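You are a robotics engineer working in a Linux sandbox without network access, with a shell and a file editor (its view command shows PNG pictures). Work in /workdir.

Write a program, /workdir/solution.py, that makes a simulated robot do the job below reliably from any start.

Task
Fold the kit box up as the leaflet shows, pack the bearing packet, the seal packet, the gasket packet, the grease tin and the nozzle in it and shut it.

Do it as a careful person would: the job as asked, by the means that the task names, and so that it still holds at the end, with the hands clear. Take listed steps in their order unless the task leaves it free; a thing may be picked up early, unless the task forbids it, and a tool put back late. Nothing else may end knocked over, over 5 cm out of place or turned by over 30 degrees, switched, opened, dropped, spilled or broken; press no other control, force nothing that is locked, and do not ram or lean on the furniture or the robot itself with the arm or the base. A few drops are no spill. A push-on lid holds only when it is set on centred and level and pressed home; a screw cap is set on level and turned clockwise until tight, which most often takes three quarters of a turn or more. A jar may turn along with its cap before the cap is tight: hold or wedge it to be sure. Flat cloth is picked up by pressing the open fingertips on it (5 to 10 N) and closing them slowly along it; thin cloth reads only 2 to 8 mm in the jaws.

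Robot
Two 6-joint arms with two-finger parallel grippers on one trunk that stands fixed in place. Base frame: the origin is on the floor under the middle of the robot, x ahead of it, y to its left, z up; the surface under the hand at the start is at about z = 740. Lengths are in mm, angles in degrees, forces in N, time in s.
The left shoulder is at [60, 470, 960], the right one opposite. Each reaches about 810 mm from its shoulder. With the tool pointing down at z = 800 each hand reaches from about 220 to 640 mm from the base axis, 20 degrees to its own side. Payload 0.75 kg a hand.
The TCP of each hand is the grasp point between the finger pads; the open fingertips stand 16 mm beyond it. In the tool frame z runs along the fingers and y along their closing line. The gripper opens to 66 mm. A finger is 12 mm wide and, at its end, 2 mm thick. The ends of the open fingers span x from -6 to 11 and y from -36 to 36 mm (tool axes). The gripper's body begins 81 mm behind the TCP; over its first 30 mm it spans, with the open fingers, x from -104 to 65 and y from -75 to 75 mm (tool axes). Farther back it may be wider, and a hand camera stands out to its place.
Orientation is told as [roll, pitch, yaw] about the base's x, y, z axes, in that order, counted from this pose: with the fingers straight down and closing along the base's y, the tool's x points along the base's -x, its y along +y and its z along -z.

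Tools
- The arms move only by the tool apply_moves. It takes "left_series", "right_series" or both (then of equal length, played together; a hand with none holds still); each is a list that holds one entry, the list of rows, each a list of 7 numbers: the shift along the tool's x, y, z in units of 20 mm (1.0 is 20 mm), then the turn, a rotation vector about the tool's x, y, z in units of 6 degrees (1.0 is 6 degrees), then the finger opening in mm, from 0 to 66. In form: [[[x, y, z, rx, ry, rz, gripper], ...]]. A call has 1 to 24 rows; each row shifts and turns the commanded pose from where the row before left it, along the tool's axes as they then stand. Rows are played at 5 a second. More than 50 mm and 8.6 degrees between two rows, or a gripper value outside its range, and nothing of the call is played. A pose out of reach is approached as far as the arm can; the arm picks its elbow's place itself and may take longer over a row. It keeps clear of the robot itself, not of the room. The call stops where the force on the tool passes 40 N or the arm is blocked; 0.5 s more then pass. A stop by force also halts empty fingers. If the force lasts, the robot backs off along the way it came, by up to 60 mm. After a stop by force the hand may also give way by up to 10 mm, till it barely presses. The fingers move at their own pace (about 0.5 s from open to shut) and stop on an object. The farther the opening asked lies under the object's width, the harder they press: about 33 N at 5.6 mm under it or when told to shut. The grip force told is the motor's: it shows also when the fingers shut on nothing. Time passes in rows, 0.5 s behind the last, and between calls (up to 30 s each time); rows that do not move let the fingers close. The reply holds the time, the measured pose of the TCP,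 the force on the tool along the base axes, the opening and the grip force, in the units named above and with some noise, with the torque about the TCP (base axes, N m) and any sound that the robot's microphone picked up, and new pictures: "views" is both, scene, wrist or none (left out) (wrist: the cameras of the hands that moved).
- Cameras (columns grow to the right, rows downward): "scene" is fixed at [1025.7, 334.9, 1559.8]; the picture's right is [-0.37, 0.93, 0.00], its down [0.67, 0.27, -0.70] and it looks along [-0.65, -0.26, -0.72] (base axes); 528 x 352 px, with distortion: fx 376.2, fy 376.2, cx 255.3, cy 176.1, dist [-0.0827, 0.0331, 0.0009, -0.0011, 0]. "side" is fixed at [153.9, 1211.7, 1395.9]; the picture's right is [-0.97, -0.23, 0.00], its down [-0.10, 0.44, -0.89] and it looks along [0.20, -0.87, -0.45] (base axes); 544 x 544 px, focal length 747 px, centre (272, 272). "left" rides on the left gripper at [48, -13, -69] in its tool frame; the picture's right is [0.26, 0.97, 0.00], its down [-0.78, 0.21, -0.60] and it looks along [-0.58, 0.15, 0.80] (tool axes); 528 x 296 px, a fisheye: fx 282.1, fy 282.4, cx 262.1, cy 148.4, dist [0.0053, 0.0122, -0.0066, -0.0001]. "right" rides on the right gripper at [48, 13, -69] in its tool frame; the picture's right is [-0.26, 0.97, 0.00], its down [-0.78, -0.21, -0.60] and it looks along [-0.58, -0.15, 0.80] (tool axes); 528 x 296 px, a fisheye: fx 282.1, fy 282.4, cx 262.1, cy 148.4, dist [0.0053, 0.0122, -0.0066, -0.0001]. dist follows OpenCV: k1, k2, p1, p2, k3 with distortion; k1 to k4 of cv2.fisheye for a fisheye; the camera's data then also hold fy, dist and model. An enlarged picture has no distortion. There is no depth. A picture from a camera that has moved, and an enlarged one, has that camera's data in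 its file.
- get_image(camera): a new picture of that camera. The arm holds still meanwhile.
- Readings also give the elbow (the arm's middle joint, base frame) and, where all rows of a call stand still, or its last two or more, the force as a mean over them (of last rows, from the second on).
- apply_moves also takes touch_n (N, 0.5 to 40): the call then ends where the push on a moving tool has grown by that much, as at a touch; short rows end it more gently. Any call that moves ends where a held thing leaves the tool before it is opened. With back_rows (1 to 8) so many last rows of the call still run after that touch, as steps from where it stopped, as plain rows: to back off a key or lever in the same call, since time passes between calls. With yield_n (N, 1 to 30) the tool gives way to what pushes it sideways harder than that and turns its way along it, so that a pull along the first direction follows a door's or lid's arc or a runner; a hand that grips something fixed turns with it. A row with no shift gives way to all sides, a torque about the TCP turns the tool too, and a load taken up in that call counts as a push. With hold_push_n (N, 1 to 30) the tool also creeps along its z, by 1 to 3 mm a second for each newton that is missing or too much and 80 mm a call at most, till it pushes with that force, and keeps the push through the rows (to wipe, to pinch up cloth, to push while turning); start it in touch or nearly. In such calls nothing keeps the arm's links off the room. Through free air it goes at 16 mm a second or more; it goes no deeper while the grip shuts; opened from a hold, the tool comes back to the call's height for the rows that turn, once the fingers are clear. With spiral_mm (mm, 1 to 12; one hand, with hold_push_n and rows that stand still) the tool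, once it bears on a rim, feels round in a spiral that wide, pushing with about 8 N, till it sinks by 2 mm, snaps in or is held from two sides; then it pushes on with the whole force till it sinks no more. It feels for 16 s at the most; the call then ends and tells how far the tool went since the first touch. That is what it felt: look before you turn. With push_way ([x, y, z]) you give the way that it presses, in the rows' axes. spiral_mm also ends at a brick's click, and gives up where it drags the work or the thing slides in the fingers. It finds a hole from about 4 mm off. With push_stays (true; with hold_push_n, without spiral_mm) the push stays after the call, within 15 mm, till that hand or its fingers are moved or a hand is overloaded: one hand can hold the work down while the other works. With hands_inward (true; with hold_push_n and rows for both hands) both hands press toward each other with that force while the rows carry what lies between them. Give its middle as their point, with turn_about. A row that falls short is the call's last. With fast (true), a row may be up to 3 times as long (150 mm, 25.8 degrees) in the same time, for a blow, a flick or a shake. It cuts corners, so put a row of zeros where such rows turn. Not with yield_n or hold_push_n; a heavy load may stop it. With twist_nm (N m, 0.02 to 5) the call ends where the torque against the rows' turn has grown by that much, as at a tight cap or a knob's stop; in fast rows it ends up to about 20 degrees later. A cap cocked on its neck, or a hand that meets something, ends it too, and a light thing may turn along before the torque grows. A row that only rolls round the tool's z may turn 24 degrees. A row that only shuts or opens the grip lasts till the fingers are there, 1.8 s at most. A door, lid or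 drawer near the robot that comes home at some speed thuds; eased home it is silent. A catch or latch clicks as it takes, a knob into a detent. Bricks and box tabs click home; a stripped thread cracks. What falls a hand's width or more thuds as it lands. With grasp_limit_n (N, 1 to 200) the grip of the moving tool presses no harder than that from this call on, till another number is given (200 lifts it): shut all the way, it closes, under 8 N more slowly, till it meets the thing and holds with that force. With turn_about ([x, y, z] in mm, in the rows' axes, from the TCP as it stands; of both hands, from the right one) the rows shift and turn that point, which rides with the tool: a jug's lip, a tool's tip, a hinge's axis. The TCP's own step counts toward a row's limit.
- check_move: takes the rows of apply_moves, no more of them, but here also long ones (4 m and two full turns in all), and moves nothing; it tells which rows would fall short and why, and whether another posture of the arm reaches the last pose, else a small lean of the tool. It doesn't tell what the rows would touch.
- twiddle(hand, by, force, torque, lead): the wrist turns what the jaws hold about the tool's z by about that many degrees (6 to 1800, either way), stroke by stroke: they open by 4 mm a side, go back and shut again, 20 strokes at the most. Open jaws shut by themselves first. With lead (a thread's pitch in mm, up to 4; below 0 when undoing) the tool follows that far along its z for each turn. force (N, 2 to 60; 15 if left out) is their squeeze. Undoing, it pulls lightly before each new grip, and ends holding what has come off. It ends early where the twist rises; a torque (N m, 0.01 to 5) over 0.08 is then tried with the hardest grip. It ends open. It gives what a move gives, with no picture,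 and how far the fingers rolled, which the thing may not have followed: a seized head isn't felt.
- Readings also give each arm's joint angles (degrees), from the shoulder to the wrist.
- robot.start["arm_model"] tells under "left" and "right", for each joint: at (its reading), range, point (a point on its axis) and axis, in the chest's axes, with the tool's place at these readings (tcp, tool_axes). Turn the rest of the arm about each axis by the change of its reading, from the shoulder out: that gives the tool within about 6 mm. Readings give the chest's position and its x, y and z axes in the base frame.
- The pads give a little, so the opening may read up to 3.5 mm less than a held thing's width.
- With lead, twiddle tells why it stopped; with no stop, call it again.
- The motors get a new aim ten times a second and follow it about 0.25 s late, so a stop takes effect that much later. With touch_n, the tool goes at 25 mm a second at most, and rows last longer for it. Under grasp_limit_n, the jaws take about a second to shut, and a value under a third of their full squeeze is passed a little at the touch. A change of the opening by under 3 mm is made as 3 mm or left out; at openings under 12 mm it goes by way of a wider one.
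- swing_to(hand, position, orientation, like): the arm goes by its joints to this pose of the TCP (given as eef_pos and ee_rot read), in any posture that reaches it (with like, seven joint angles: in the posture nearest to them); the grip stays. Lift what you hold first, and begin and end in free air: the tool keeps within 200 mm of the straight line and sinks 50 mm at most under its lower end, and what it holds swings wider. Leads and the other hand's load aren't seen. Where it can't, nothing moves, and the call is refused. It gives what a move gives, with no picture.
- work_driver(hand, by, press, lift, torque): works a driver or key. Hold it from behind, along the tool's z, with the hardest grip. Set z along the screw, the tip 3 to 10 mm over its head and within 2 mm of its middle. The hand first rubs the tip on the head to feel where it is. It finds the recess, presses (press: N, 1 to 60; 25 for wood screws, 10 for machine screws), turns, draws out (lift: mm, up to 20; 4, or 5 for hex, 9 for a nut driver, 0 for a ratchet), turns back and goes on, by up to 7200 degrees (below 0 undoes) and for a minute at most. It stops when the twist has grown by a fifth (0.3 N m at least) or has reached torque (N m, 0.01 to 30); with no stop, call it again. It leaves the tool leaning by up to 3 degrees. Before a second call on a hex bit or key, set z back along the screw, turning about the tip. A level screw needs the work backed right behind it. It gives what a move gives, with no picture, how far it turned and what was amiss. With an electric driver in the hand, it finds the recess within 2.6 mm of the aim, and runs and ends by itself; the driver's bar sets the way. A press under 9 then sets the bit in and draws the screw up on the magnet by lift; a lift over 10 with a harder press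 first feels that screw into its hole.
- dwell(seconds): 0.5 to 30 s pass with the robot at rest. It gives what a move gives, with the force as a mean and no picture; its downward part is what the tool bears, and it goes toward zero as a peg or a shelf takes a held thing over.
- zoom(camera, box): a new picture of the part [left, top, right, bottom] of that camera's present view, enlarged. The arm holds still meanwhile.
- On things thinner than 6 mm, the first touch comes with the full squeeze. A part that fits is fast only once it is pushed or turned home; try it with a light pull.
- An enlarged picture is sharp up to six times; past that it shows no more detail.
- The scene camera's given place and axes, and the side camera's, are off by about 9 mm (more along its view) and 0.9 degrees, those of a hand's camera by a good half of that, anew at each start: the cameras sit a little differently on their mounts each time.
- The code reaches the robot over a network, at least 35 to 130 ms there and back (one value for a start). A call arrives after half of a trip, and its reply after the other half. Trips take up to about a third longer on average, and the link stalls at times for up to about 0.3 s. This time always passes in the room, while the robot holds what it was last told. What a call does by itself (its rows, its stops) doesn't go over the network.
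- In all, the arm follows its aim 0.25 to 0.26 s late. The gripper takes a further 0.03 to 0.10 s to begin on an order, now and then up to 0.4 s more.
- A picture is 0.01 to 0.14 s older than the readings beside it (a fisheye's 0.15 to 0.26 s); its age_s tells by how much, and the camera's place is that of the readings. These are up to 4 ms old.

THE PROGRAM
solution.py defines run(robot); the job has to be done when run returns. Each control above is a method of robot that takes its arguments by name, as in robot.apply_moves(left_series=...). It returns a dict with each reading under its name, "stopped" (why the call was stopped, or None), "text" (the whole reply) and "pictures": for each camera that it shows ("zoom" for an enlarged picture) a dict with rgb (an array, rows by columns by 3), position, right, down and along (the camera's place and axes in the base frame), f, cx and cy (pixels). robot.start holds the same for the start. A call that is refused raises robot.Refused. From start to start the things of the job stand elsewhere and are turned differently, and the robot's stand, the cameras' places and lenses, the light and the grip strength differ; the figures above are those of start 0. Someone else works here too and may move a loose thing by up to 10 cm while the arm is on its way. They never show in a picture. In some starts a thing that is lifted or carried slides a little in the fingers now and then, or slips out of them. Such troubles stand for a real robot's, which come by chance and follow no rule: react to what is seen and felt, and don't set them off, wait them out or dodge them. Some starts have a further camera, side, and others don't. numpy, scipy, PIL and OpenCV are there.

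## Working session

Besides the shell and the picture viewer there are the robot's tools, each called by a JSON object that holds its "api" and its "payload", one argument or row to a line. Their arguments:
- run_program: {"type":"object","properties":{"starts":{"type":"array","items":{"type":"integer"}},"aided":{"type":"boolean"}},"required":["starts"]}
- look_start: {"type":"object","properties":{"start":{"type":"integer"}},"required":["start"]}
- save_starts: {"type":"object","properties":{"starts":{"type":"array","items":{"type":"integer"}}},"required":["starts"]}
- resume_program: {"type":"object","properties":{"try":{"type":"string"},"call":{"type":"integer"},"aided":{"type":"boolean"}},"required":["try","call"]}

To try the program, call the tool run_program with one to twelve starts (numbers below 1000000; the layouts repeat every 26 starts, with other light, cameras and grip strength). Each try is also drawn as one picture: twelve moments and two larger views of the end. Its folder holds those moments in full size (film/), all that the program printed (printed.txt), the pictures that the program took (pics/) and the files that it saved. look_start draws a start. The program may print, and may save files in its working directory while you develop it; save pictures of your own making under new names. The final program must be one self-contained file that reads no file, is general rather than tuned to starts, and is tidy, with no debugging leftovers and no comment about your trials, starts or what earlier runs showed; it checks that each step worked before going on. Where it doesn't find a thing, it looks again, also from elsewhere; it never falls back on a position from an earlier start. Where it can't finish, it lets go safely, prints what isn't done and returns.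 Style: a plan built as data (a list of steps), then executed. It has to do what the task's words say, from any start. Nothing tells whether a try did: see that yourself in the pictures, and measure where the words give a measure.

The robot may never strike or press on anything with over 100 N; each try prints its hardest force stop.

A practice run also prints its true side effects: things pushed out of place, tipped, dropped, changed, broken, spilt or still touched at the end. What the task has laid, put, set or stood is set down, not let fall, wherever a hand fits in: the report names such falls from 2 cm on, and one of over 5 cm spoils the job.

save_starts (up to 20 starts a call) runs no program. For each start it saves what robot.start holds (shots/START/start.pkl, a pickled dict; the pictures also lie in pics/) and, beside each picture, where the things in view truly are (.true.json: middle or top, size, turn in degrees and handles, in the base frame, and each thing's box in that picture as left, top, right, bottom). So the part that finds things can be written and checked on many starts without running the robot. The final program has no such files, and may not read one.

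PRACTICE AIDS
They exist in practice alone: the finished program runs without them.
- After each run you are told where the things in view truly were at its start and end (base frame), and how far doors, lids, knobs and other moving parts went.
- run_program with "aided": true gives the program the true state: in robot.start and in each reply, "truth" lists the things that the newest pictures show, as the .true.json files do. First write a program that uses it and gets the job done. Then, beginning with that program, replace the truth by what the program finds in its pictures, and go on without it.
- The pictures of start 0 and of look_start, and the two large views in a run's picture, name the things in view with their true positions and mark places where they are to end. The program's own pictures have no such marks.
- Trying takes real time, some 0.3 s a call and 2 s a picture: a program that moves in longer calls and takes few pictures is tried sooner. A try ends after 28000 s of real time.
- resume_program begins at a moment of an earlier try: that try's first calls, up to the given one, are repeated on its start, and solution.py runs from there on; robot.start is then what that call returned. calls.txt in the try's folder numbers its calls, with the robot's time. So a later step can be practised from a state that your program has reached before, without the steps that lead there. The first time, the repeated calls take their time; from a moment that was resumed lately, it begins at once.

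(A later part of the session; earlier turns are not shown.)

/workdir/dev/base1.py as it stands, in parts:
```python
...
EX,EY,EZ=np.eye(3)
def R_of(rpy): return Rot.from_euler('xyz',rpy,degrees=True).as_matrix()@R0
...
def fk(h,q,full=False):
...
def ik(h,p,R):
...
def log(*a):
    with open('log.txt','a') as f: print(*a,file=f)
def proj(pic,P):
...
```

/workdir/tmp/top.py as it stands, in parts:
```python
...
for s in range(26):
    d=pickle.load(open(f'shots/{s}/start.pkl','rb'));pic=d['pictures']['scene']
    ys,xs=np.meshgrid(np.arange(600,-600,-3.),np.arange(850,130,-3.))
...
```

```bash
cd /workdir
cat > dev/flat.py <<'E'
from scipy import ndimage as ndi
HALF=[(0,183-3),(30,180),(32,183),(63,183),(65,180),(80.7,180),(83,135.3),(83,128.5),(87.7,128.5),(87.7,84),None,
 (89.6,84),(89.6,137.7),(121.5,137.7),(131.5,118),(131.5,78.5),(133.2,78.5),(133.2,-78.7),(131.5,-78.7),(131.5,-113),(121.5,-132.7),(89.6,-132.7),(89.6,-84),None,
 (86.5,-84),(86.5,-129),(82.3,-129),(82.3,-135.5),(90,-137),(100.5,-146.5),(111,-160),(121,-178),(121,-260.6),(82.3,-275.3),(82.3,-282.6),(77,-282.6),(65.7,-321.5),(0,-321.5),None,
 (29.2,72.5),(29.2,77.2),(65.8,77.2),(65.8,72.5),(29.2,72.5)]
def flat_samples(step=4.):
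    P=[];N=[];I=[]
    for k,(a,b) in enumerate(zip(HALF,HALF[1:])):
        if a is None or b is None: continue
        a=np.array(a,float);b=np.array(b,float);L=np.linalg.norm(b-a);n=int(L/step)
        if n==0: continue
        t=(b-a)/L;nn=np.array([-t[1],t[0]])
        if k>len(HALF)-7: nn=-nn
        for s in (np.arange(n)+.5)/n:
            for m in (1,-1):
                p=a+(b-a)*s;P.append([p[0]*m,p[1],3]);N.append([nn[0]*m,nn[1],0]);I.append(k)
    return np.array(P),np.array(N),np.array(I)
FP,FN,FI=flat_samples()
def moved(pic,x):
    q=dict(pic);R=Rot.from_rotvec(x[3:6]).as_matrix()
    q['position']=pic['position']+x[:3]
    for k in ('right','down','along'): q[k]=R@pic[k]
    return q
def fit_flat(pic,c,B,P0=FP,dbg=None):
    rgb=pic['rgb'].astype('f4');f=cv2.GaussianBlur(rgb[...,0]-rgb[...,2],(0,0),.7);H,Wd=f.shape
    lvl=np.percentile(f,90)
    dark=cv2.GaussianBlur(rgb.max(2),(0,0),1)<55
    dark=cv2.dilate(cv2.morphologyEx(dark.astype('u1'),cv2.MORPH_OPEN,np.ones((7,7),'u1')),np.ones((9,9),'u1'))
    P=c+P0@B.T;N=FN@B.T;x=np.zeros(6)
    for rng,sm in ((40,3),(30,3),(20,2),(12,1.5),(8,1),(4,.7),(3,.7),(3,.7)):
        q=moved(pic,x);u=proj(q,P);t=proj(q,P+np.cross(N,EZ)*.5)-u;n=np.c_[-t[:,1],t[:,0]];n/=np.linalg.norm(n,axis=1)[:,None]
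        n*=np.sign(((proj(q,P+N*.5)-u)*n).sum(1))[:,None]
        s=np.arange(-rng,rng+.1,.5);S=(u[:,None]+s[None,:,None]*n[:,None]).astype('f4')
        v=cv2.remap(f,S[...,0],S[...,1],cv2.INTER_LINEAR,borderMode=cv2.BORDER_REPLICATE)
        bad=cv2.remap(dark,S[...,0],S[...,1],cv2.INTER_NEAREST,borderValue=1)
        g=-ndi.gaussian_filter1d(v,sm*2,axis=1,order=1)*sm*2*2.5/lvl*(bad==0)
        k=np.argmax(g*np.exp(-.5*(s/rng)**2),1);k=np.clip(k,1,len(s)-2);i=np.arange(len(k))
        g0,g1,g2=g[i,k-1],g[i,k],g[i,k+1];d=s[k]+.25*np.clip((g0-g2)/np.minimum(g0-2*g1+g2,-1e-6),-1,1)
        ok=(g1>.25)&(g0>0)&(g2>0)&((P-q['position'])@q['along']>10)
        if rng>10: ok&=~np.isin(FI,[8,11,21,24])&(FI<38)
        tgt=u+d[:,None]*n
        for it in range(4):
            r=((proj(moved(pic,x),P)-tgt)*n).sum(1)
            J=np.stack([(((proj(moved(pic,x+e),P)-tgt)*n).sum(1)-r)/e.sum() for e in np.diag([.1]*3+[1e-3]*3)],1)
            w=ok/(1+(r/(rng/5))**2);pr=np.array([1/10]*3+[1/.07]*3)**2*(rng/3)**2
            Hs=J.T@(J*w[:,None])+np.diag(pr)
            x=x-np.linalg.solve(Hs,J.T@(w*r)+pr*x)
    inl=ok&(abs(r)<1.2)
    return x,inl,r,np.sqrt(np.diag(np.linalg.inv(Hs)))*.5,u,tgt,n
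E
cat > tmp/t.py <<'E'
exec(open('dev/base1.py').read());exec(open('dev/flat.py').read())
ims=[];out={}
for run in ('3','6'):
  data,c,B,tr=pickle.load(open(f'runs/008_start{run}/data.pkl','rb'))
  for k,(h,cmd,r,pic) in enumerate(data):
    x,inl,res,sd,u,tgt,n=fit_flat(pic,c,B)
    p=np.array(r[h+'_eef_pos']);R=R_of(r[h+'_ee_rot']);dR=Rot.from_rotvec(x[3:]).as_matrix()
    tcp=pic['position']+x[:3]+dR@(p-pic['position'])
    out[run,k]=(x,inl.sum(),sd)
    if k%3==0: print(run,h[0],inl.sum(),res[inl].std().round(2),'tcp err',tcp-p,'tool',R.T@(tcp-p),'rot',np.degrees(x[3:]),'tool',R.T@np.degrees(x[3:]),'sd',sd[:3],np.degrees(sd[3:]))
    if k%8==1:
        im=pic['rgb'].copy()
        for uu,o in zip(u,inl):
            if abs(uu).max()<1e4: cv2.circle(im,tuple(np.round(uu).astype(int)),1,(0,0,255) if o else (255,0,0),-1)
        ims.append(im)
cv2.imwrite('tmp/m.png',np.vstack([np.hstack(ims[i*3:i*3+3]) for i in range(4)])[...,::-1])
pickle.dump(out,open('tmp/fits.pkl','wb'))
E
python3 tmp/t.py
```

```text
3 l 213 0.39 tcp err [-6.9  1.3  3.3] tool [ 0.1 -6.7 -4. ] rot [-1.3 -0.3  3.4] tool [-0.7 -0.9 -3.5] sd [0.2 0.1 0.1] [0.  0.1 0. ]
3 l 96 0.33 tcp err [ 2.8 -3.2  5.7] tool [ 3.3 -4.7 -4.3] rot [-0.1  1.1  2.8] tool [ 0.4  0.5 -2.9] sd [0.4 0.3 0.1] [0.1 0.1 0.1]
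3 l 119 0.33 tcp err [-1.3 -6.2  3.9] tool [ 3.9 -4.9 -4. ] rot [-1.   0.6  3.4] tool [ 0.1  0.7 -3.5] sd [0.6 0.2 0.2] [0.1 0.1 0.1]
3 l 170 0.3 tcp err [-1.8  5.4  3.4] tool [ 0.3 -4.  -5.3] rot [-1.7  0.6  3.3] tool [-1.5  0.  -3.4] sd [0.4 0.2 0.3] [0.1 0.1 0. ]
3 l 198 0.4 tcp err [-4.2  2.6  3.2] tool [-1.1 -4.1 -4.1] rot [-2.2 -0.   3.3] tool [-1.  -0.8 -3.8] sd [0.3 0.1 0.1] [0.  0.1 0. ]
3 l 230 0.2 tcp err [-6.5 -1.5  2.7] tool [-0.1 -6.3 -3.5] rot [-1.4  0.   3.5] tool [-0.7 -0.9 -3.6] sd [0.3 0.2 0.3] [0.  0.1 0. ]
3 l 184 0.29 tcp err [-5.7 -1.1  4.1] tool [ 1.3 -5.2 -4.6] rot [-1.2 -0.2  2.9] tool [-0.  -1.  -2.9] sd [0.3 0.3 0.2] [0.  0.1 0. ]
3 l 166 0.32 tcp err [-2.   5.   3.1] tool [ 0.7 -3.6 -5.1] rot [-2.3  0.6  2.9] tool [-1.3  0.1 -3.5] sd [0.5 0.2 0.2] [0.1 0.1 0. ]
3 r 170 0.29 tcp err [  3.2 -18.7 -18.6] tool [-18.   -7.5  18. ] rot [-0.9 -0.4  0.3] tool [ 0.3 -0.9 -0.1] sd [0.3 0.2 0.3] [0.1 0.1 0. ]
3 r 119 0.25 tcp err [  8.    9.7 -19.1] tool [-11.3  -8.6  17.9] rot [-0.9 -0.1 -0.5] tool [-0.3  1.   0.4] sd [0.3 0.3 0.2] [0.1 0.1 0.1]
3 r 94 0.27 tcp err [ 14.5  -7.5 -19.3] tool [-16.1  -9.3  17.1] rot [-0.7  0.1 -0.1] tool [0.7 0.1 0.1] sd [0.1 0.2 0.1] [0.1 0.  0. ]
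3 r 61 0.27 tcp err [ -6.5  15.  -13.2] tool [-10.5  -2.8  18. ] rot [-0.1 -0.2  0.1] tool [-0.   0.2 -0.2] sd [0.6 1.5 1.4] [0.5 0.1 0.2]
3 r 120 0.3 tcp err [-10.5  13.  -11.8] tool [-11.1  -7.6  15.4] rot [-1.4 -0.4  0.3] tool [-1.1  1.   0.1] sd [0.3 0.4 0.4] [0.1 0.1 0.1]
3 r 91 0.27 tcp err [  5.1  -9.6 -23.6] tool [-17.1  -8.4  17.6] rot [-0.7  0.3 -0. ] tool [ 0.6 -0.3  0.2] sd [0.2 0.2 0.1] [0.1 0.1 0. ]
3 r 76 0.1 tcp err [  5.3  13.3 -17.1] tool [-10.1  -6.2  18.9] rot [-0.4 -0.6 -0.4] tool [-0.   0.8  0.1] sd [0.3 1.6 0.4] [0.1 0.1 0.1]
3 r 66 0.19 tcp err [  4.8  10.2 -19.1] tool [-10.   -7.8  18.2] rot [-0.8 -0.6  0.1] tool [-0.   1.  -0.3] sd [1.1 0.3 0.5] [0.1 0.3 0.1]
6 l 204 0.33 tcp err [ 1.2 13.5 -2. ] tool [  6.6 -12.   -0.2] rot [ 0.   2.6 -0.4] tool [ 1.1 -2.4 -0.1] sd [0.3 0.2 0.3] [0.  0.1 0. ]
6 l 144 0.31 tcp err [ 6.2  9.4 -6.7] tool [  6.  -10.6   4.8] rot [ 0.8  2.3 -0.6] tool [ 1.1 -2.2 -0. ] sd [0.3 0.2 0.4] [0.1 0.1 0. ]
6 l 125 0.31 tcp err [3.8 4.9 3.4] tool [ 0.   4.5 -5.5] rot [-1.   1.8 -1.6] tool [2.2 1.1 1. ] sd [0.3 0.2 0.3] [0.1 0.1 0. ]
6 l 114 0.36 tcp err [ 1.4  4.6 -1. ] tool [ 4.6 -1.1  1.3] rot [ 0.1  3.  -0.1] tool [ 2.6 -1.4  0.2] sd [0.4 0.3 0.3] [0.1 0.1 0. ]
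6 l 120 0.32 tcp err [ 2.4  3.9 -0.6] tool [-2.4  4.  -0. ] rot [-1.4  3.  -1.9] tool [1.3 3.2 1.6] sd [0.6 0.3 0.3] [0.1 0.1 0.1]
6 l 84 0.27 tcp err [ 2.3  6.7 -1.4] tool [-2.8  6.3  1.9] rot [-0.8  4.  -3. ] tool [0.5 3.8 3.3] sd [0.5 0.4 0.4] [0.1 0.1 0.1]
6 l 72 0.3 tcp err [ 6.8  6.  -1.7] tool [-6.   6.8  1.8] rot [ 0.2  3.  -0.6] tool [0.1 3.1 0.1] sd [0.5 0.2 0.4] [0.  0.1 0.1]
6 l 113 0.38 tcp err [ 1.9  5.3 -2.7] tool [4.8 0.1 4. ] rot [ 1.   3.9 -1.5] tool [ 3.5 -0.1  2.4] sd [0.5 0.4 0.3] [0.1 0.1 0. ]
6 r 235 0.3 tcp err [ 0.1 -2.5  0.3] tool [ 1.5  2.  -0.6] rot [2.1 1.5 0.1] tool [ 0.8 -2.4 -0.2] sd [0.3 0.2 0.2] [0.  0.1 0. ]
6 r 198 0.3 tcp err [ 3.5 -0.5 -3.7] tool [ 0.2 -2.7  4.3] rot [0.8 1.1 1.5] tool [-1.5 -0.8 -1.1] sd [0.2 0.2 0.2] [0.  0.1 0. ]
6 r 136 0.36 tcp err [ 4.   5.  -1.2] tool [3.3 5.4 1.6] rot [ 2.1 -0.7  1.3] tool [-0.6  1.6 -1.9] sd [0.4 0.2 0.2] [0.1 0.1 0. ]
6 r 122 0.39 tcp err [-2.9  1.3 -3.9] tool [-3.1  1.5  3.7] rot [2.  2.4 0.9] tool [-1.  -2.7 -1.5] sd [0.5 0.4 0.3] [0.1 0.1 0. ]
6 r 115 0.31 tcp err [6.1 4.3 1.8] tool [-4.   6.5  0.9] rot [ 0.9 -0.5  0.7] tool [-0.9  0.2 -0.7] sd [0.7 1.3 0.3] [0.2 0.2 0.2]
6 r 109 0.25 tcp err [2.9 1.5 0.3] tool [-1.3  3.1 -0.1] rot [1.5 0.6 1.4] tool [-0.4  1.6 -1.3] sd [0.5 0.3 0.2] [0.1 0.1 0.1]
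6 r 144 0.25 tcp err [0.9 0.4 0.5] tool [-0.6 -0.8 -0.5] rot [2.6 0.6 1. ] tool [-0.9 -2.3 -1.4] sd [0.3 0.2 0.1] [0.  0.1 0.1]
6 r 94 0.1 tcp err [ 0.3 -2.8 -3.5] tool [3.  0.7 3.3] rot [1.5 2.  1.6] tool [-1.6 -2.1 -1.3] sd [1.9 0.5 0.4] [0.1 0.4 0.1]
```

View /workdir/tmp/m.png

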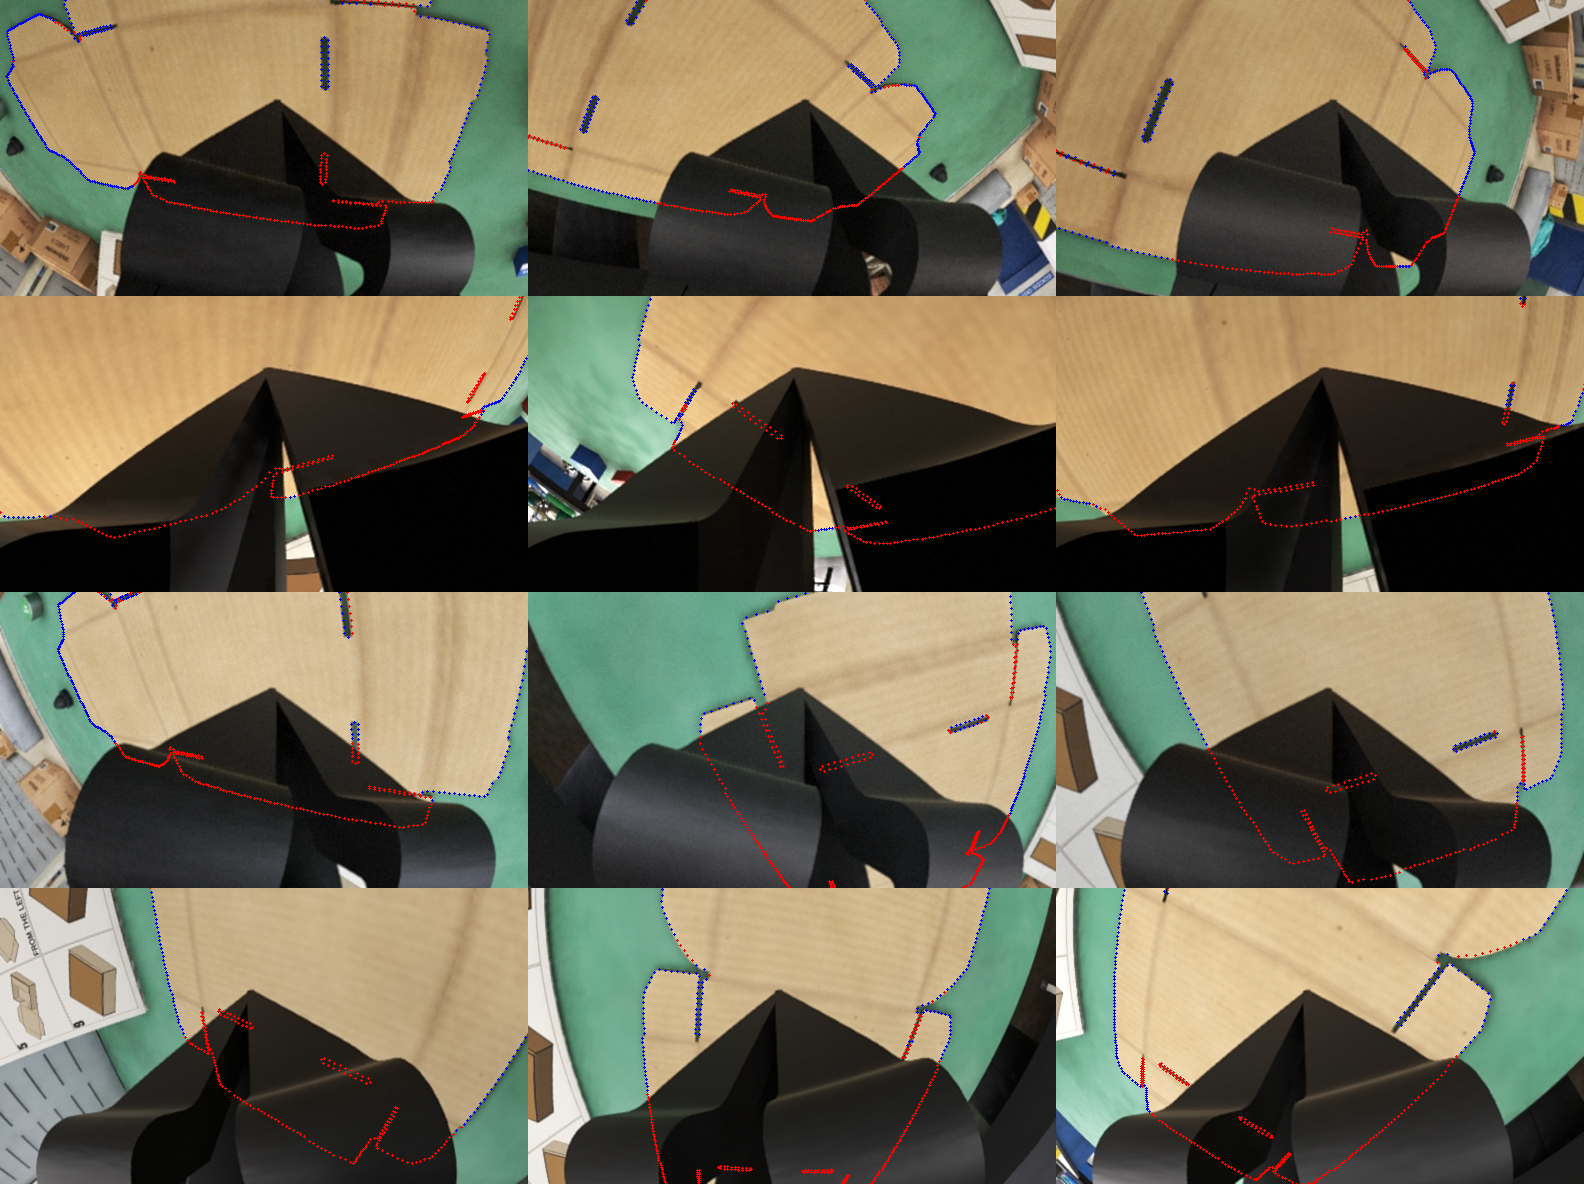

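```bash
cd /workdir
cat > tmp/t.py <<'E'
exec(open('dev/base1.py').read())
ims=[]
for s in range(26):
    d=pickle.load(open(f'shots/{s}/start.pkl','rb'));o=[]
    for h in ('left','right'):
        pic=d['pictures'][h];p=np.array(d[h+'_eef_pos']);R=R_of(d[h+'_ee_rot'])
        o+= [R.T@(pic['position']-p),np.round(R.T@pic['along']*100),pic['f'],pic['rgb'].shape[:2]]
        if s<12:
            im=pic['rgb'].copy()
            for u in proj(pic,p+np.array([[x,y,16] for x in (-6,6) for y in (-33,33)])@R.T): cv2.circle(im,tuple(np.round(u).astype(int)),3,(255,0,0),-1)
            cv2.putText(im,f'{s}{h[0]}',(5,20),0,.7,(255,255,0),2);ims.append(cv2.resize(im,(396,222),interpolation=cv2.INTER_AREA))
    if s%2==1: print(s,*o)
cv2.imwrite('tmp/m.png',np.vstack([np.hstack(ims[i*4:i*4+4]) for i in range(6)])[...,::-1])
E
python3 tmp/t.py
```

```text
1 [ 47.5 -11.5 -69.2] [-58.  15.  80.] 282.1 (296, 528) [ 48.2  12.4 -67.9] [-58. -15.  80.] 282.1 (296, 528)
3 [ 47.3 -13.3 -69.6] [-58.  15.  80.] 282.1 (296, 528) [ 48.4  12.5 -68.3] [-58. -15.  80.] 282.1 (296, 528)
5 [ 48.  -12.  -69.4] [-58.  15.  80.] 282.1 (296, 528) [ 47.8  12.2 -68.6] [-58. -15.  80.] 282.1 (296, 528)
7 [ 48.5 -12.4 -69.6] [-58.  15.  80.] 282.1 (296, 528) [ 47.   12.6 -68.4] [-58. -15.  80.] 282.1 (296, 528)
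9 [ 47.3 -13.1 -69.5] [-58.  15.  80.] 282.1 (296, 528) [ 48.2  12.9 -68.5] [-58. -15.  80.] 282.1 (296, 528)
11 [ 48.2 -12.7 -69.5] [-58.  15.  80.] 282.1 (296, 528) [ 47.4  12.7 -68.7] [-58. -15.  80.] 282.1 (296, 528)
13 [ 47.5 -13.3 -69.6] [-58.  15.  80.] 282.1 (296, 528) [ 48.1  12.8 -68.3] [-58. -15.  80.] 282.1 (296, 528)
15 [ 46.8 -12.5 -69.8] [-58.  15.  80.] 282.1 (296, 528) [ 48.1  12.5 -68.4] [-58. -15.  80.] 282.1 (296, 528)
17 [ 47.2 -13.2 -69.8] [-58.  15.  80.] 282.1 (296, 528) [ 47.8  13.  -68.6] [-58. -15.  80.] 282.1 (296, 528)
19 [ 48.7 -12.7 -69.3] [-58.  15.  80.] 282.1 (296, 528) [ 47.1  12.8 -68.5] [-58. -15.  80.] 282.1 (296, 528)
21 [ 47.3 -13.2 -69.5] [-58.  15.  80.] 282.1 (296, 528) [ 48.   13.2 -68.9] [-58. -15.  80.] 282.1 (296, 528)
23 [ 47.1 -13.4 -69.5] [-58.  15.  80.] 282.1 (296, 528) [ 48.1  13.  -68.4] [-58. -15.  80.] 282.1 (296, 528)
25 [ 49.8 -12.6 -68. ] [-58.  15.  80.] 282.1 (296, 528) [ 47.5  12.4 -68.6] [-58. -15.  80.] 282.1 (296, 528)
```

View /workdir/tmp/m.png

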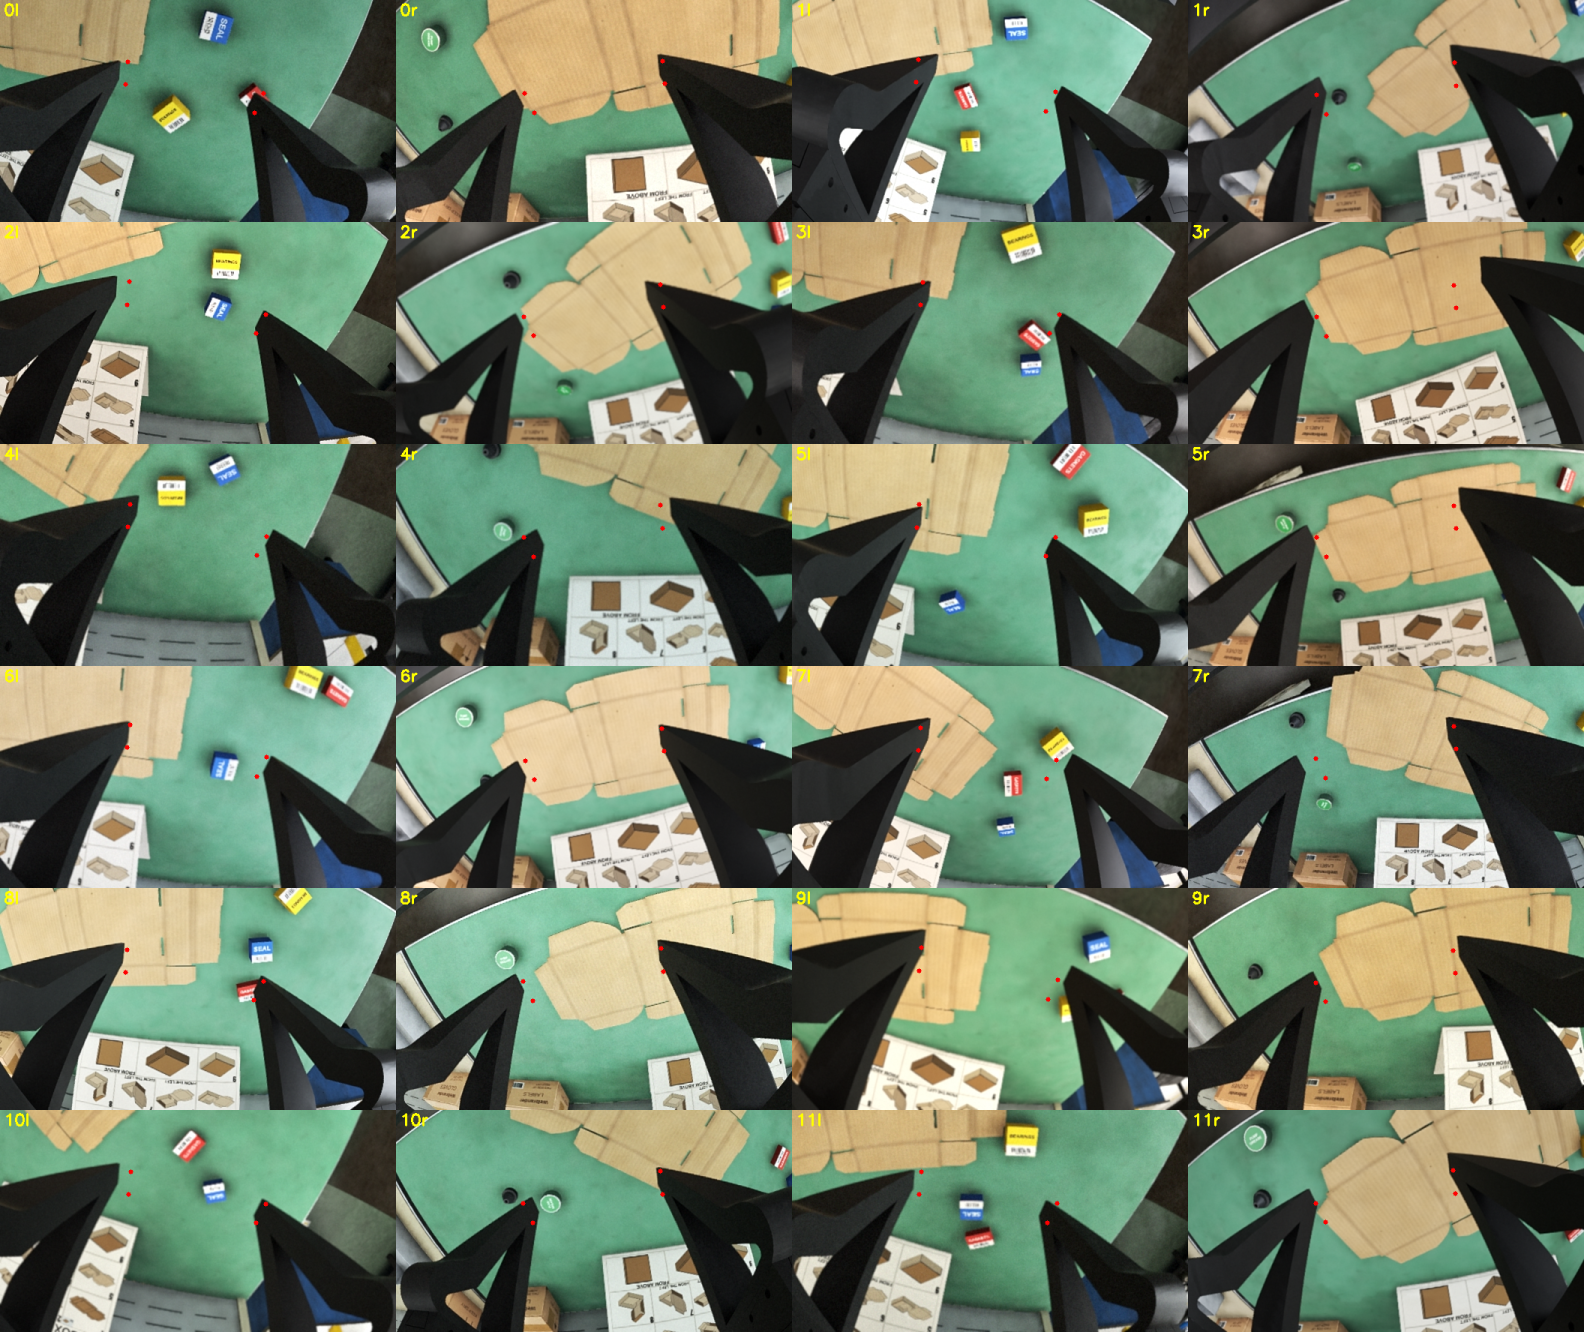

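```bash
cd /workdir; cat > tmp/cal.py <<'E'
exec(open('dev/base1.py').read());exec(open('dev/flat.py').read())
from scipy.optimize import least_squares
np.set_printoptions(precision=2)
fits=pickle.load(open('tmp/fits.pkl','rb'))
def mount(h):
    s=1 if h=='right' else -1
    r=np.array([-.26*s,.97,0]);al=np.array([-.58,-.15*s,.8]);al/=np.linalg.norm(al);r-=al*(r@al);r/=np.linalg.norm(r)
    return np.array([48,13*s,-69.]),np.c_[r,np.cross(al,r),al]
def grav(h,q):
    J=fk(h,q,True);p,R=fk(h,q)
    # torque of 1 kg located 110 mm behind the tcp, a bit to -x
    r=R@[-.015,0,-.11];F=np.array([0,0,-9.81])
    return J.T@np.r_[F,np.cross(r,F)]
for run in ('3','6'):
  data,c,B,tr=pickle.load(open(f'runs/008_start{run}/data.pkl','rb'))
  for hand in ('left','right'):
    S=[];prev=None
    for k,(h,cmd,r,pic) in enumerate(data):
        if h!=hand: continue
        q=ik(h,np.array(r[h+'_eef_pos']),R_of(r[h+'_ee_rot']))[0];x,n,sd=fits[run,k]
        m=moved(pic,x)
        if prev is not None and sd[:3].max()<1 and n>80: S.append((q,m['position'],np.c_[m['right'],m['down'],m['along']],grav(h,q),np.sign(q-prev)))
        prev=q
    t0,C0=mount(hand)
    def res(x,mode):
        o=[]
        for q,pc,Rc,g,sg in S:
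            dq=x[:6].copy()
            if mode>=1: dq=dq+x[12:18]*g
            if mode>=2: dq=dq+x[18:24]*sg
            if mode>=3: dq=dq+x[24:30]*np.tanh(g/.1)
            p,R=fk(hand,q+dq);Cm=Rot.from_rotvec(np.radians(x[9:12])).as_matrix()@C0;t=t0+x[6:9]
            Rt=Rc@Cm.T;pt=pc-Rt@t
            o.append(np.r_[pt-p,np.degrees(Rot.from_matrix(Rt@R.T).as_rotvec())*3])
        return np.r_[np.concatenate(o),x[:6]/3,x[6:9]/8,x[9:12]/.6,x[12:]/2]
    for mode in (0,1,2,3):
        f=least_squares(res,np.zeros(30),args=(mode,));E=f.fun[:6*len(S)].reshape(-1,6)
        print(run,hand,len(S),mode,'rms',E.std(0)/[1,1,1,3,3,3],'dq',f.x[:6],'cam',f.x[6:12])
        if mode==3: print('     comp',f.x[12:18],'dir',f.x[18:24],'play',f.x[24:])
E
python3 tmp/cal.py
```

```text
3 left 21 0 rms [0.56 0.77 0.33 0.11 0.14 0.15] dq [-0.06 -0.35  0.45  0.89 -0.89  2.65] cam [ 1.67 -4.27 -3.34 -0.65  0.22 -0.09]
3 left 21 1 rms [0.57 0.71 0.37 0.13 0.13 0.13] dq [-0.06 -0.4   0.16  0.93 -0.86  2.63] cam [ 1.57 -4.26 -2.87 -0.65  0.2  -0.09]
3 left 21 2 rms [0.59 0.65 0.35 0.13 0.13 0.12] dq [-0.07 -0.58  0.37  0.94 -0.84  2.62] cam [ 1.52 -4.25 -2.57 -0.66  0.2  -0.09]
3 left 21 3 rms [0.57 0.65 0.34 0.13 0.13 0.12] dq [-0.07 -0.4   0.3   0.94 -0.85  2.62] cam [ 1.51 -4.25 -2.56 -0.65  0.2  -0.09]
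     comp [-0.    0.02  0.03  0.64 -0.08  0.01] dir [ 0.02 -0.04 -0.06 -0.03 -0.01 -0.04] play [ 0.   -0.18  0.13 -0.08  0.04 -0.03]
3 right 12 0 rms [0.41 0.52 0.48 0.15 0.14 0.11] dq [ 0.01  0.56 -0.67 -0.67  0.76  0.4 ] cam [-14.24  -7.69  15.83   0.09   0.55   0.03]
3 right 12 1 rms [0.3  0.53 0.39 0.16 0.11 0.11] dq [ 0.01  1.02 -1.42 -0.69  0.72  0.41] cam [-14.26  -7.54  15.97   0.05   0.55   0.03]
3 right 12 2 rms [0.28 0.46 0.37 0.15 0.12 0.11] dq [ 0.04  1.34 -1.59 -0.7   0.68  0.41] cam [-14.11  -7.5   15.31   0.07   0.55   0.03]
3 right 12 3 rms [0.28 0.46 0.36 0.14 0.12 0.1 ] dq [ 0.04  0.96 -1.16 -0.71  0.68  0.4 ] cam [-14.09  -7.49  15.35   0.06   0.55   0.03]
     comp [-0.   -0.15  0.37 -0.25 -0.17  0.03] dir [-0.06  0.03  0.02 -0.02  0.   -0.01] play [-0.    0.43 -0.52  0.07  0.05  0.09]
6 left 21 0 rms [1.38 1.49 1.15 0.37 0.36 0.74] dq [-1.49  0.4  -0.91  2.93  2.16 -4.52] cam [-1.86  0.28  2.06 -0.38  0.17  0.18]
6 left 21 1 rms [1.29 1.42 1.17 0.34 0.34 0.72] dq [-1.51  0.81 -2.57  2.96  2.14 -4.55] cam [-2.    0.16  2.94 -0.38  0.18  0.18]
6 left 21 2 rms [1.16 1.11 0.71 0.29 0.22 0.3 ] dq [-1.55  0.84 -2.06  3.05  1.93 -4.65] cam [-2.04 -0.2   1.25 -0.4   0.24  0.19]
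6 left 21 3 rms [1.14 1.06 0.72 0.29 0.23 0.29] dq [-1.55  0.53 -1.39  3.04  1.96 -4.64] cam [-2.07 -0.19  1.47 -0.41  0.23  0.19]
     comp [ 0.   -0.08  0.44 -1.25 -0.43  0.11] dir [-0.14 -0.09 -0.22 -0.23 -0.27 -0.67] play [-0.    0.23 -0.62  0.27  0.09  0.33]
6 right 17 0 rms [0.89 1.57 0.66 0.3  0.48 0.77] dq [-0.96  0.02 -0.14  2.4   0.22 -2.77] cam [ 0.83  0.74  4.29  0.07 -0.3  -0.11]
6 right 17 1 rms [0.94 1.44 0.57 0.32 0.34 0.73] dq [-0.98 -0.47 -0.13  2.47  0.21 -2.8 ] cam [ 0.18  0.52  6.83  0.15 -0.38 -0.11]
6 right 17 2 rms [1.03 1.17 0.56 0.22 0.33 0.34] dq [-0.94  0.35 -0.61  2.43 -0.03 -2.63] cam [ 0.43  0.73  4.45  0.1  -0.31 -0.11]
6 right 17 3 rms [1.03 1.17 0.56 0.21 0.32 0.32] dq [-0.95  0.16 -0.42  2.45 -0.01 -2.6 ] cam [ 0.36  0.72  4.78  0.11 -0.31 -0.11]
     comp [ 0.   -0.07  0.21  0.35  1.01  0.12] dir [-0.13 -0.01 -0.05 -0.21 -0.08 -0.7 ] play [ 0.    0.07 -0.19  0.04  0.07  0.67]
```

```bash
cd /workdir
cat > tmp/t.py <<'E'
exec(open('dev/base1.py').read());exec(open('dev/flat.py').read())
ims=[]
for run,ks in (('3',(3,2,27,26)),('6',(3,2,27,26))):
  data,c,B,tr=pickle.load(open(f'runs/008_start{run}/data.pkl','rb'))
  for k in ks:
    h,cmd,r,pic=data[k];im=pic['rgb'].astype('f4')/255
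    im=(im**.55*255).astype('u1')
    if run=='6': ims.append(cv2.resize(im,None,fx=1.5,fy=1.5,interpolation=cv2.INTER_CUBIC));print(h,r[h+'_width'])
cv2.imwrite('tmp/m.png',np.vstack([np.hstack(ims[i*2:i*2+2]) for i in range(2)])[...,::-1])
E
python3 tmp/t.py
```

```text
left 65.9
left 30.1
right 65.9
right 30.1
```

View /workdir/tmp/m.png

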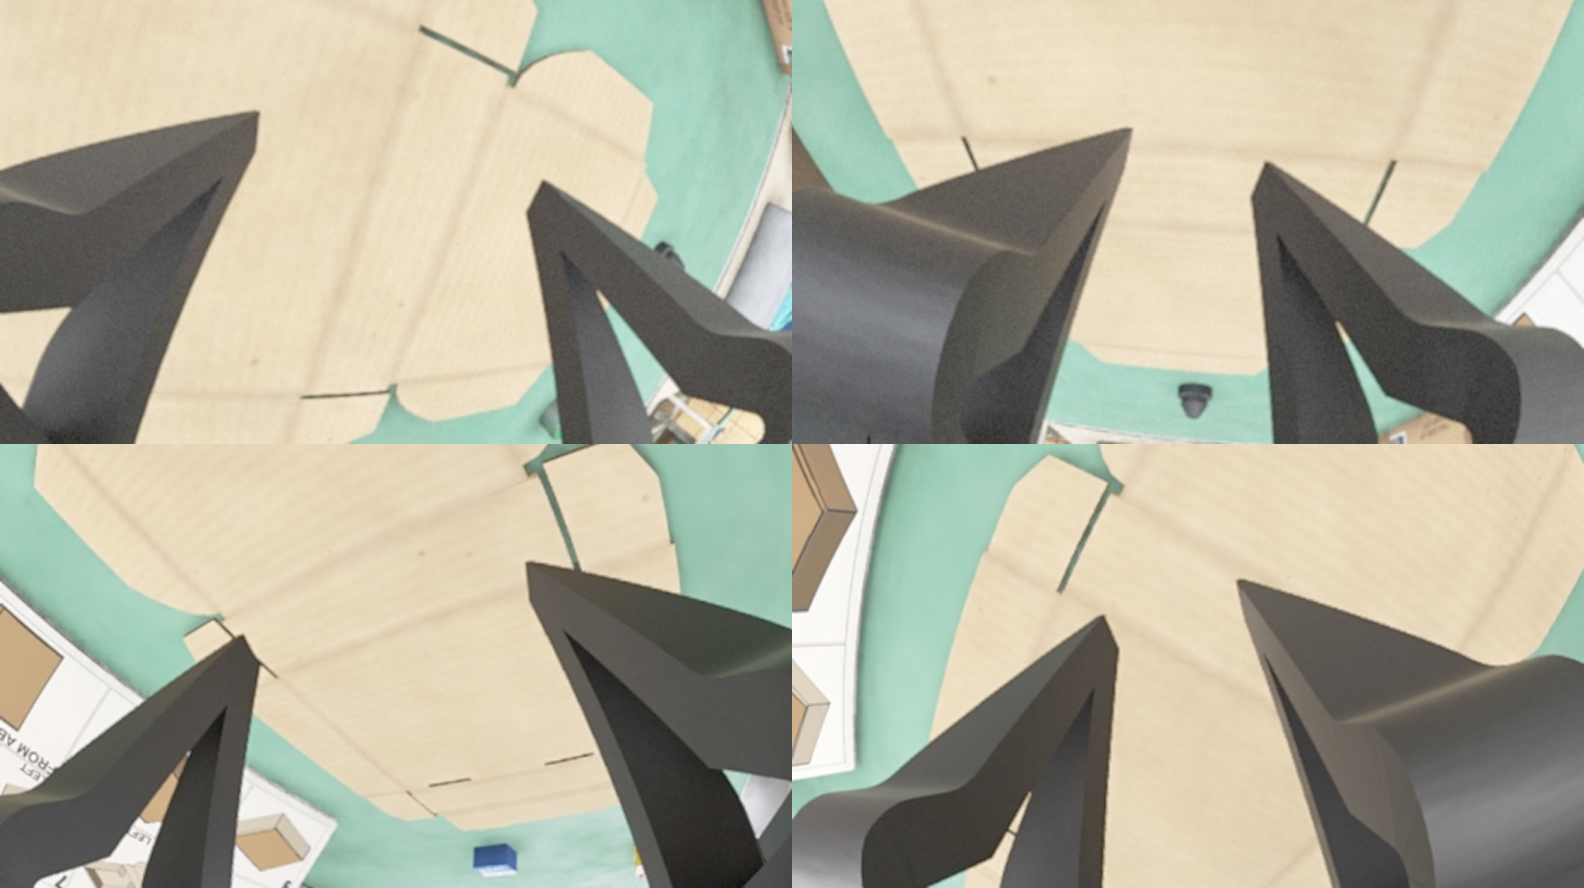

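```bash
cd /workdir; cat > tmp/fing.py <<'E'
exec(open('dev/base1.py').read());exec(open('dev/flat.py').read())
from scipy.optimize import least_squares
np.set_printoptions(precision=2)
def mount(h):
    s=1 if h=='right' else -1
    r=np.array([-.258*s,.966,0]);al=np.array([-.58,-.155*s,.8]);al/=np.linalg.norm(al);r-=al*(r@al);r/=np.linalg.norm(r)
    return np.array([48,13*s,-69.]),np.c_[r,np.cross(al,r),al]
# mean given mount
for h in ('left','right'):
    T=[];C=[]
    for s in range(26):
        d=pickle.load(open(f'shots/{s}/start.pkl','rb'));pic=d['pictures'][h];p=np.array(d[h+'_eef_pos']);R=R_of(d[h+'_ee_rot'])
        T.append(R.T@(pic['position']-p));C.append(R.T@np.c_[pic['right'],pic['down'],pic['along']])
    print(h,np.mean(T,0),np.std(T,0),(np.mean(C,0).T*1000).round(0).tolist())
def cam(pic,h,x):
    t,C=mount(h);C=Rot.from_rotvec(np.radians(x[3:])).as_matrix()@C
    return dict(pic,position=t+x[:3],right=C[:,0],down=C[:,1],along=C[:,2])
def edges(m,w):
    xa,xb,t,a1,a2,b1,b2,y0=m;E=[]
    for s in (-1,1):
        y=w/2+y0
        E+=[([xa+a1,s*(y+t+a2),-14],[xa,s*(y+t),16],14,s),([xa,s*y,16],[xb,s*y,16],5,s),([xb,s*y,16],[xb-b1,s*(y+b2),-24],12,s)]
    P=[];Q=[]
    for a,b,n,s in E:
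        a=np.array(a);b=np.array(b)
        for u in np.linspace(.15,.85,n) if n==5 else np.linspace(.06,.94,n): P.append(a+(b-a)*u);Q.append(P[-1]+s*(b-a)*.01)
    return np.array(P),np.array(Q)
def measure(pic,c,m,w,rng):
    P,Q=edges(m,w);u=proj(c,P);t=proj(c,Q)-u;n=np.c_[-t[:,1],t[:,0]];n/=np.linalg.norm(n,axis=1)[:,None]
    f=np.log(cv2.GaussianBlur(pic['rgb'].max(2).astype('f4'),(0,0),.8)+60)
    s=np.arange(-rng,rng+.1,.5);S=(u[:,None]+s[None,:,None]*n[:,None]).astype('f4')
    v=cv2.remap(np.exp(f),S[...,0],S[...,1],cv2.INTER_LINEAR,borderMode=cv2.BORDER_REPLICATE)
    g=ndi.gaussian_filter1d(v,2,axis=1,order=1);k=np.clip(np.argmax(g*np.exp(-.5*(s/rng)**2),1),1,len(s)-2);i=np.arange(len(k))
    g0,g1,g2=g[i,k-1],g[i,k],g[i,k+1];d=s[k]+.25*np.clip((g0-g2)/np.minimum(g0-2*g1+g2,-1e-6),-1,1)
    return u+d[:,None]*n,n,g1>6
views=[];X=[]
known={('3','left'):[1.5,-4.25,-2.6,-.65,.2,-.09],('3','right'):[-14.1,-7.5,15.3,.06,.55,.03],('6','left'):[-2,-.2,1.4,-.4,.24,.19],('6','right'):[.4,.7,4.5,.1,-.3,-.1]}
for run in ('3','6'):
    data,c,B,tr=pickle.load(open(f'runs/008_start{run}/data.pkl','rb'))
    for hand in ('left','right'):
        for h,cmd,r,pic in [d for d in data if d[0]==hand and d[2][hand+'_width']>20][:6]: views.append((len(X),h,pic,r[h+'_width']))
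        X.append(known[run,hand])
X0=np.array(X);X=X0.copy()
m=np.array([8,-2,1.5,10,10,12,0,0.])
for rng in (25,15,8,4,3):
    M=[measure(pic,cam(pic,h,X[i]),m,w,rng) for i,h,pic,w in views]
    def res(z):
        Z=z[8:].reshape(-1,6)
        return np.concatenate([((proj(cam(pic,h,Z[i]),edges(z[:8],w)[0])-tg)*n).sum(1)*ok for (i,h,pic,w),(tg,n,ok) in zip(views,M)]+[((Z-X0)/[.3,.3,1.5,.06,.06,.06]).ravel()*.5])
    f=least_squares(res,np.r_[m,X.ravel()],loss='soft_l1',f_scale=rng/6);m=f.x[:8];X=f.x[8:].reshape(-1,6)
    print(rng,m,np.median(abs(f.fun)).round(2),np.mean([o.mean() for _,_,o in M]).round(2))
print(X-X0)
ims=[]
for i,h,pic,w in views[1::3]:
    im=cv2.resize(pic['rgb'],None,fx=1.5,fy=1.5)
    for u in proj(cam(pic,h,X[i]),edges(m,w)[0]): cv2.circle(im,tuple(np.round(u*1.5+.25).astype(int)),1,(255,0,0),-1)
    ims.append(im[50:400,100:700])
cv2.imwrite('tmp/m.png',np.vstack([np.hstack(ims[i*2:i*2+2]) for i in range(3)])[...,::-1])
E
python3 tmp/fing.py
```

```text
left [ 47.78 -12.8  -69.47] [0.71 0.49 0.32] [[256.0, 967.0, 0.0], [-775.0, 206.0, -597.0], [-577.0, 153.0, 802.0]]
right [ 47.87  12.76 -68.48] [0.49 0.29 0.21] [[-256.0, 967.0, -0.0], [-776.0, -205.0, -597.0], [-577.0, -153.0, 802.0]]
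25 [ 8.26 -1.69  1.93  6.24 14.31 14.71  3.97 -0.17] 0.14 0.99
15 [ 8.13 -1.58  2.09  5.97 13.25 14.64  4.09 -0.15] 0.09 0.99
8 [ 8.14 -1.58  2.04  5.98 13.25 14.62  4.08 -0.14] 0.08 0.99
4 [ 8.15 -1.58  2.02  5.98 13.25 14.61  4.08 -0.14] 0.08 0.99
3 [ 8.15 -1.58  2.01  5.98 13.24 14.6   4.07 -0.14] 0.08 0.99
[[ 0.37 -0.39 -0.47  0.06  0.01  0.04]
 [-0.29  0.06  1.52 -0.2  -0.12  0.02]
 [ 0.11 -1.    1.32  0.03  0.08 -0.2 ]
 [-0.14  0.95 -0.51 -0.37 -0.    0.68]]
```

```bash
cd /workdir
cat > tmp/t.py <<'E'
exec(open('dev/base1.py').read())
np.set_printoptions(precision=2)
def levers(q):
    a=np.radians(q[1]+11.31);b=np.radians(q[1]+q[2]-90);p,R=fk('right',np.r_[0,q[1:]])
    return .306*np.sin(a),.3*np.cos(b),R[0,2]*.2
A2=[];A3=[];Y=[]
for run in ('3','6'):
  L=pickle.load(open(f'runs/008_start{run}/calls.pkl','rb'))
  for h in ('left','right'):
    prev=None;n=0
    for (hh,rows,kw,cmd,r) in [l for l in L if l[0]==h]:
        q=ik(h,np.array(r[h+'_eef_pos']),R_of(r[h+'_ee_rot']))[0];qc,_=ik(h,*cmd)
        if prev is not None and rows is not None and len(rows)<24 and len(rows)>2:
            d=q-prev;u,f,t=levers(q)
            if abs(d[1])>2: A2.append([1,u,f,t,np.sign(d[1]),q[1]-qc[1]])
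            if abs(d[2])>2: A3.append([1,f,t,np.sign(d[2]),q[2]-qc[2]])
            Y.append(np.r_[q-qc,np.sign(d)*(abs(d)>2),r[h+'_wrist_force'],r[h+'_ft_torque'],fk(h,q,True).T@np.r_[r[h+'_wrist_force'],r[h+'_ft_torque']]])
        prev=q
for M in (A2,A3):
    M=np.array(M)
    for cols in (list(range(M.shape[1]-1)),[0,M.shape[1]-2]):
        c=np.linalg.lstsq(M[:,cols],M[:,-1],rcond=None)[0];print(c,(M[:,cols]@c-M[:,-1]).std(),M[:,1:-2].mean(0))
Y=np.array(Y)
for j in range(6):
    k=Y[:,6+j]!=0;c=np.linalg.lstsq(np.c_[np.ones(k.sum()),Y[k,6+j]],Y[k,j],rcond=None)[0];print(j,c,(np.c_[np.ones(k.sum()),Y[k,6+j]]@c-Y[k,j]).std())
print(np.linalg.lstsq(np.c_[Y[:,:6],np.ones(len(Y))],Y[:,18:],rcond=None)[0])
E
python3 tmp/t.py
```

```text
[ 0.13  3.83  0.59  0.56 -0.8 ] 0.17032820933122594 [0.22 0.26 0.04]
[ 1.14 -0.67] 0.2803315394541648 [0.22 0.26 0.04]
[-0.26  2.93  1.2  -0.54] 0.30694111563092724 [0.26 0.03]
[ 0.55 -0.57] 0.31211348751242035 [0.26 0.03]
0 [-0.02 -0.26] 0.118806947764853
1 [ 1.14 -0.67] 0.2803315394541648
2 [ 0.55 -0.57] 0.31211348751242035
3 [ 0.02 -0.27] 0.27560026689228584
4 [-0.   -0.16] 0.2491293826225991
5 [-0.08 -0.42] 0.27765802146434415
[[ 0.11 -0.1  -0.28  0.21 -0.22 -0.03]
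 [-0.22  0.29 -1.13  0.03 -0.97  0.  ]
 [-0.12  0.8   2.07  0.03  1.25  0.  ]
 [-0.4  -0.09 -0.29  0.22 -0.21  0.07]
 [-0.02  0.31  1.75  0.01  1.32  0.02]
 [-0.    0.03 -0.28  0.15 -0.24  0.12]
 [ 0.3  -0.35  0.4  -0.05  0.62  0.01]]
```

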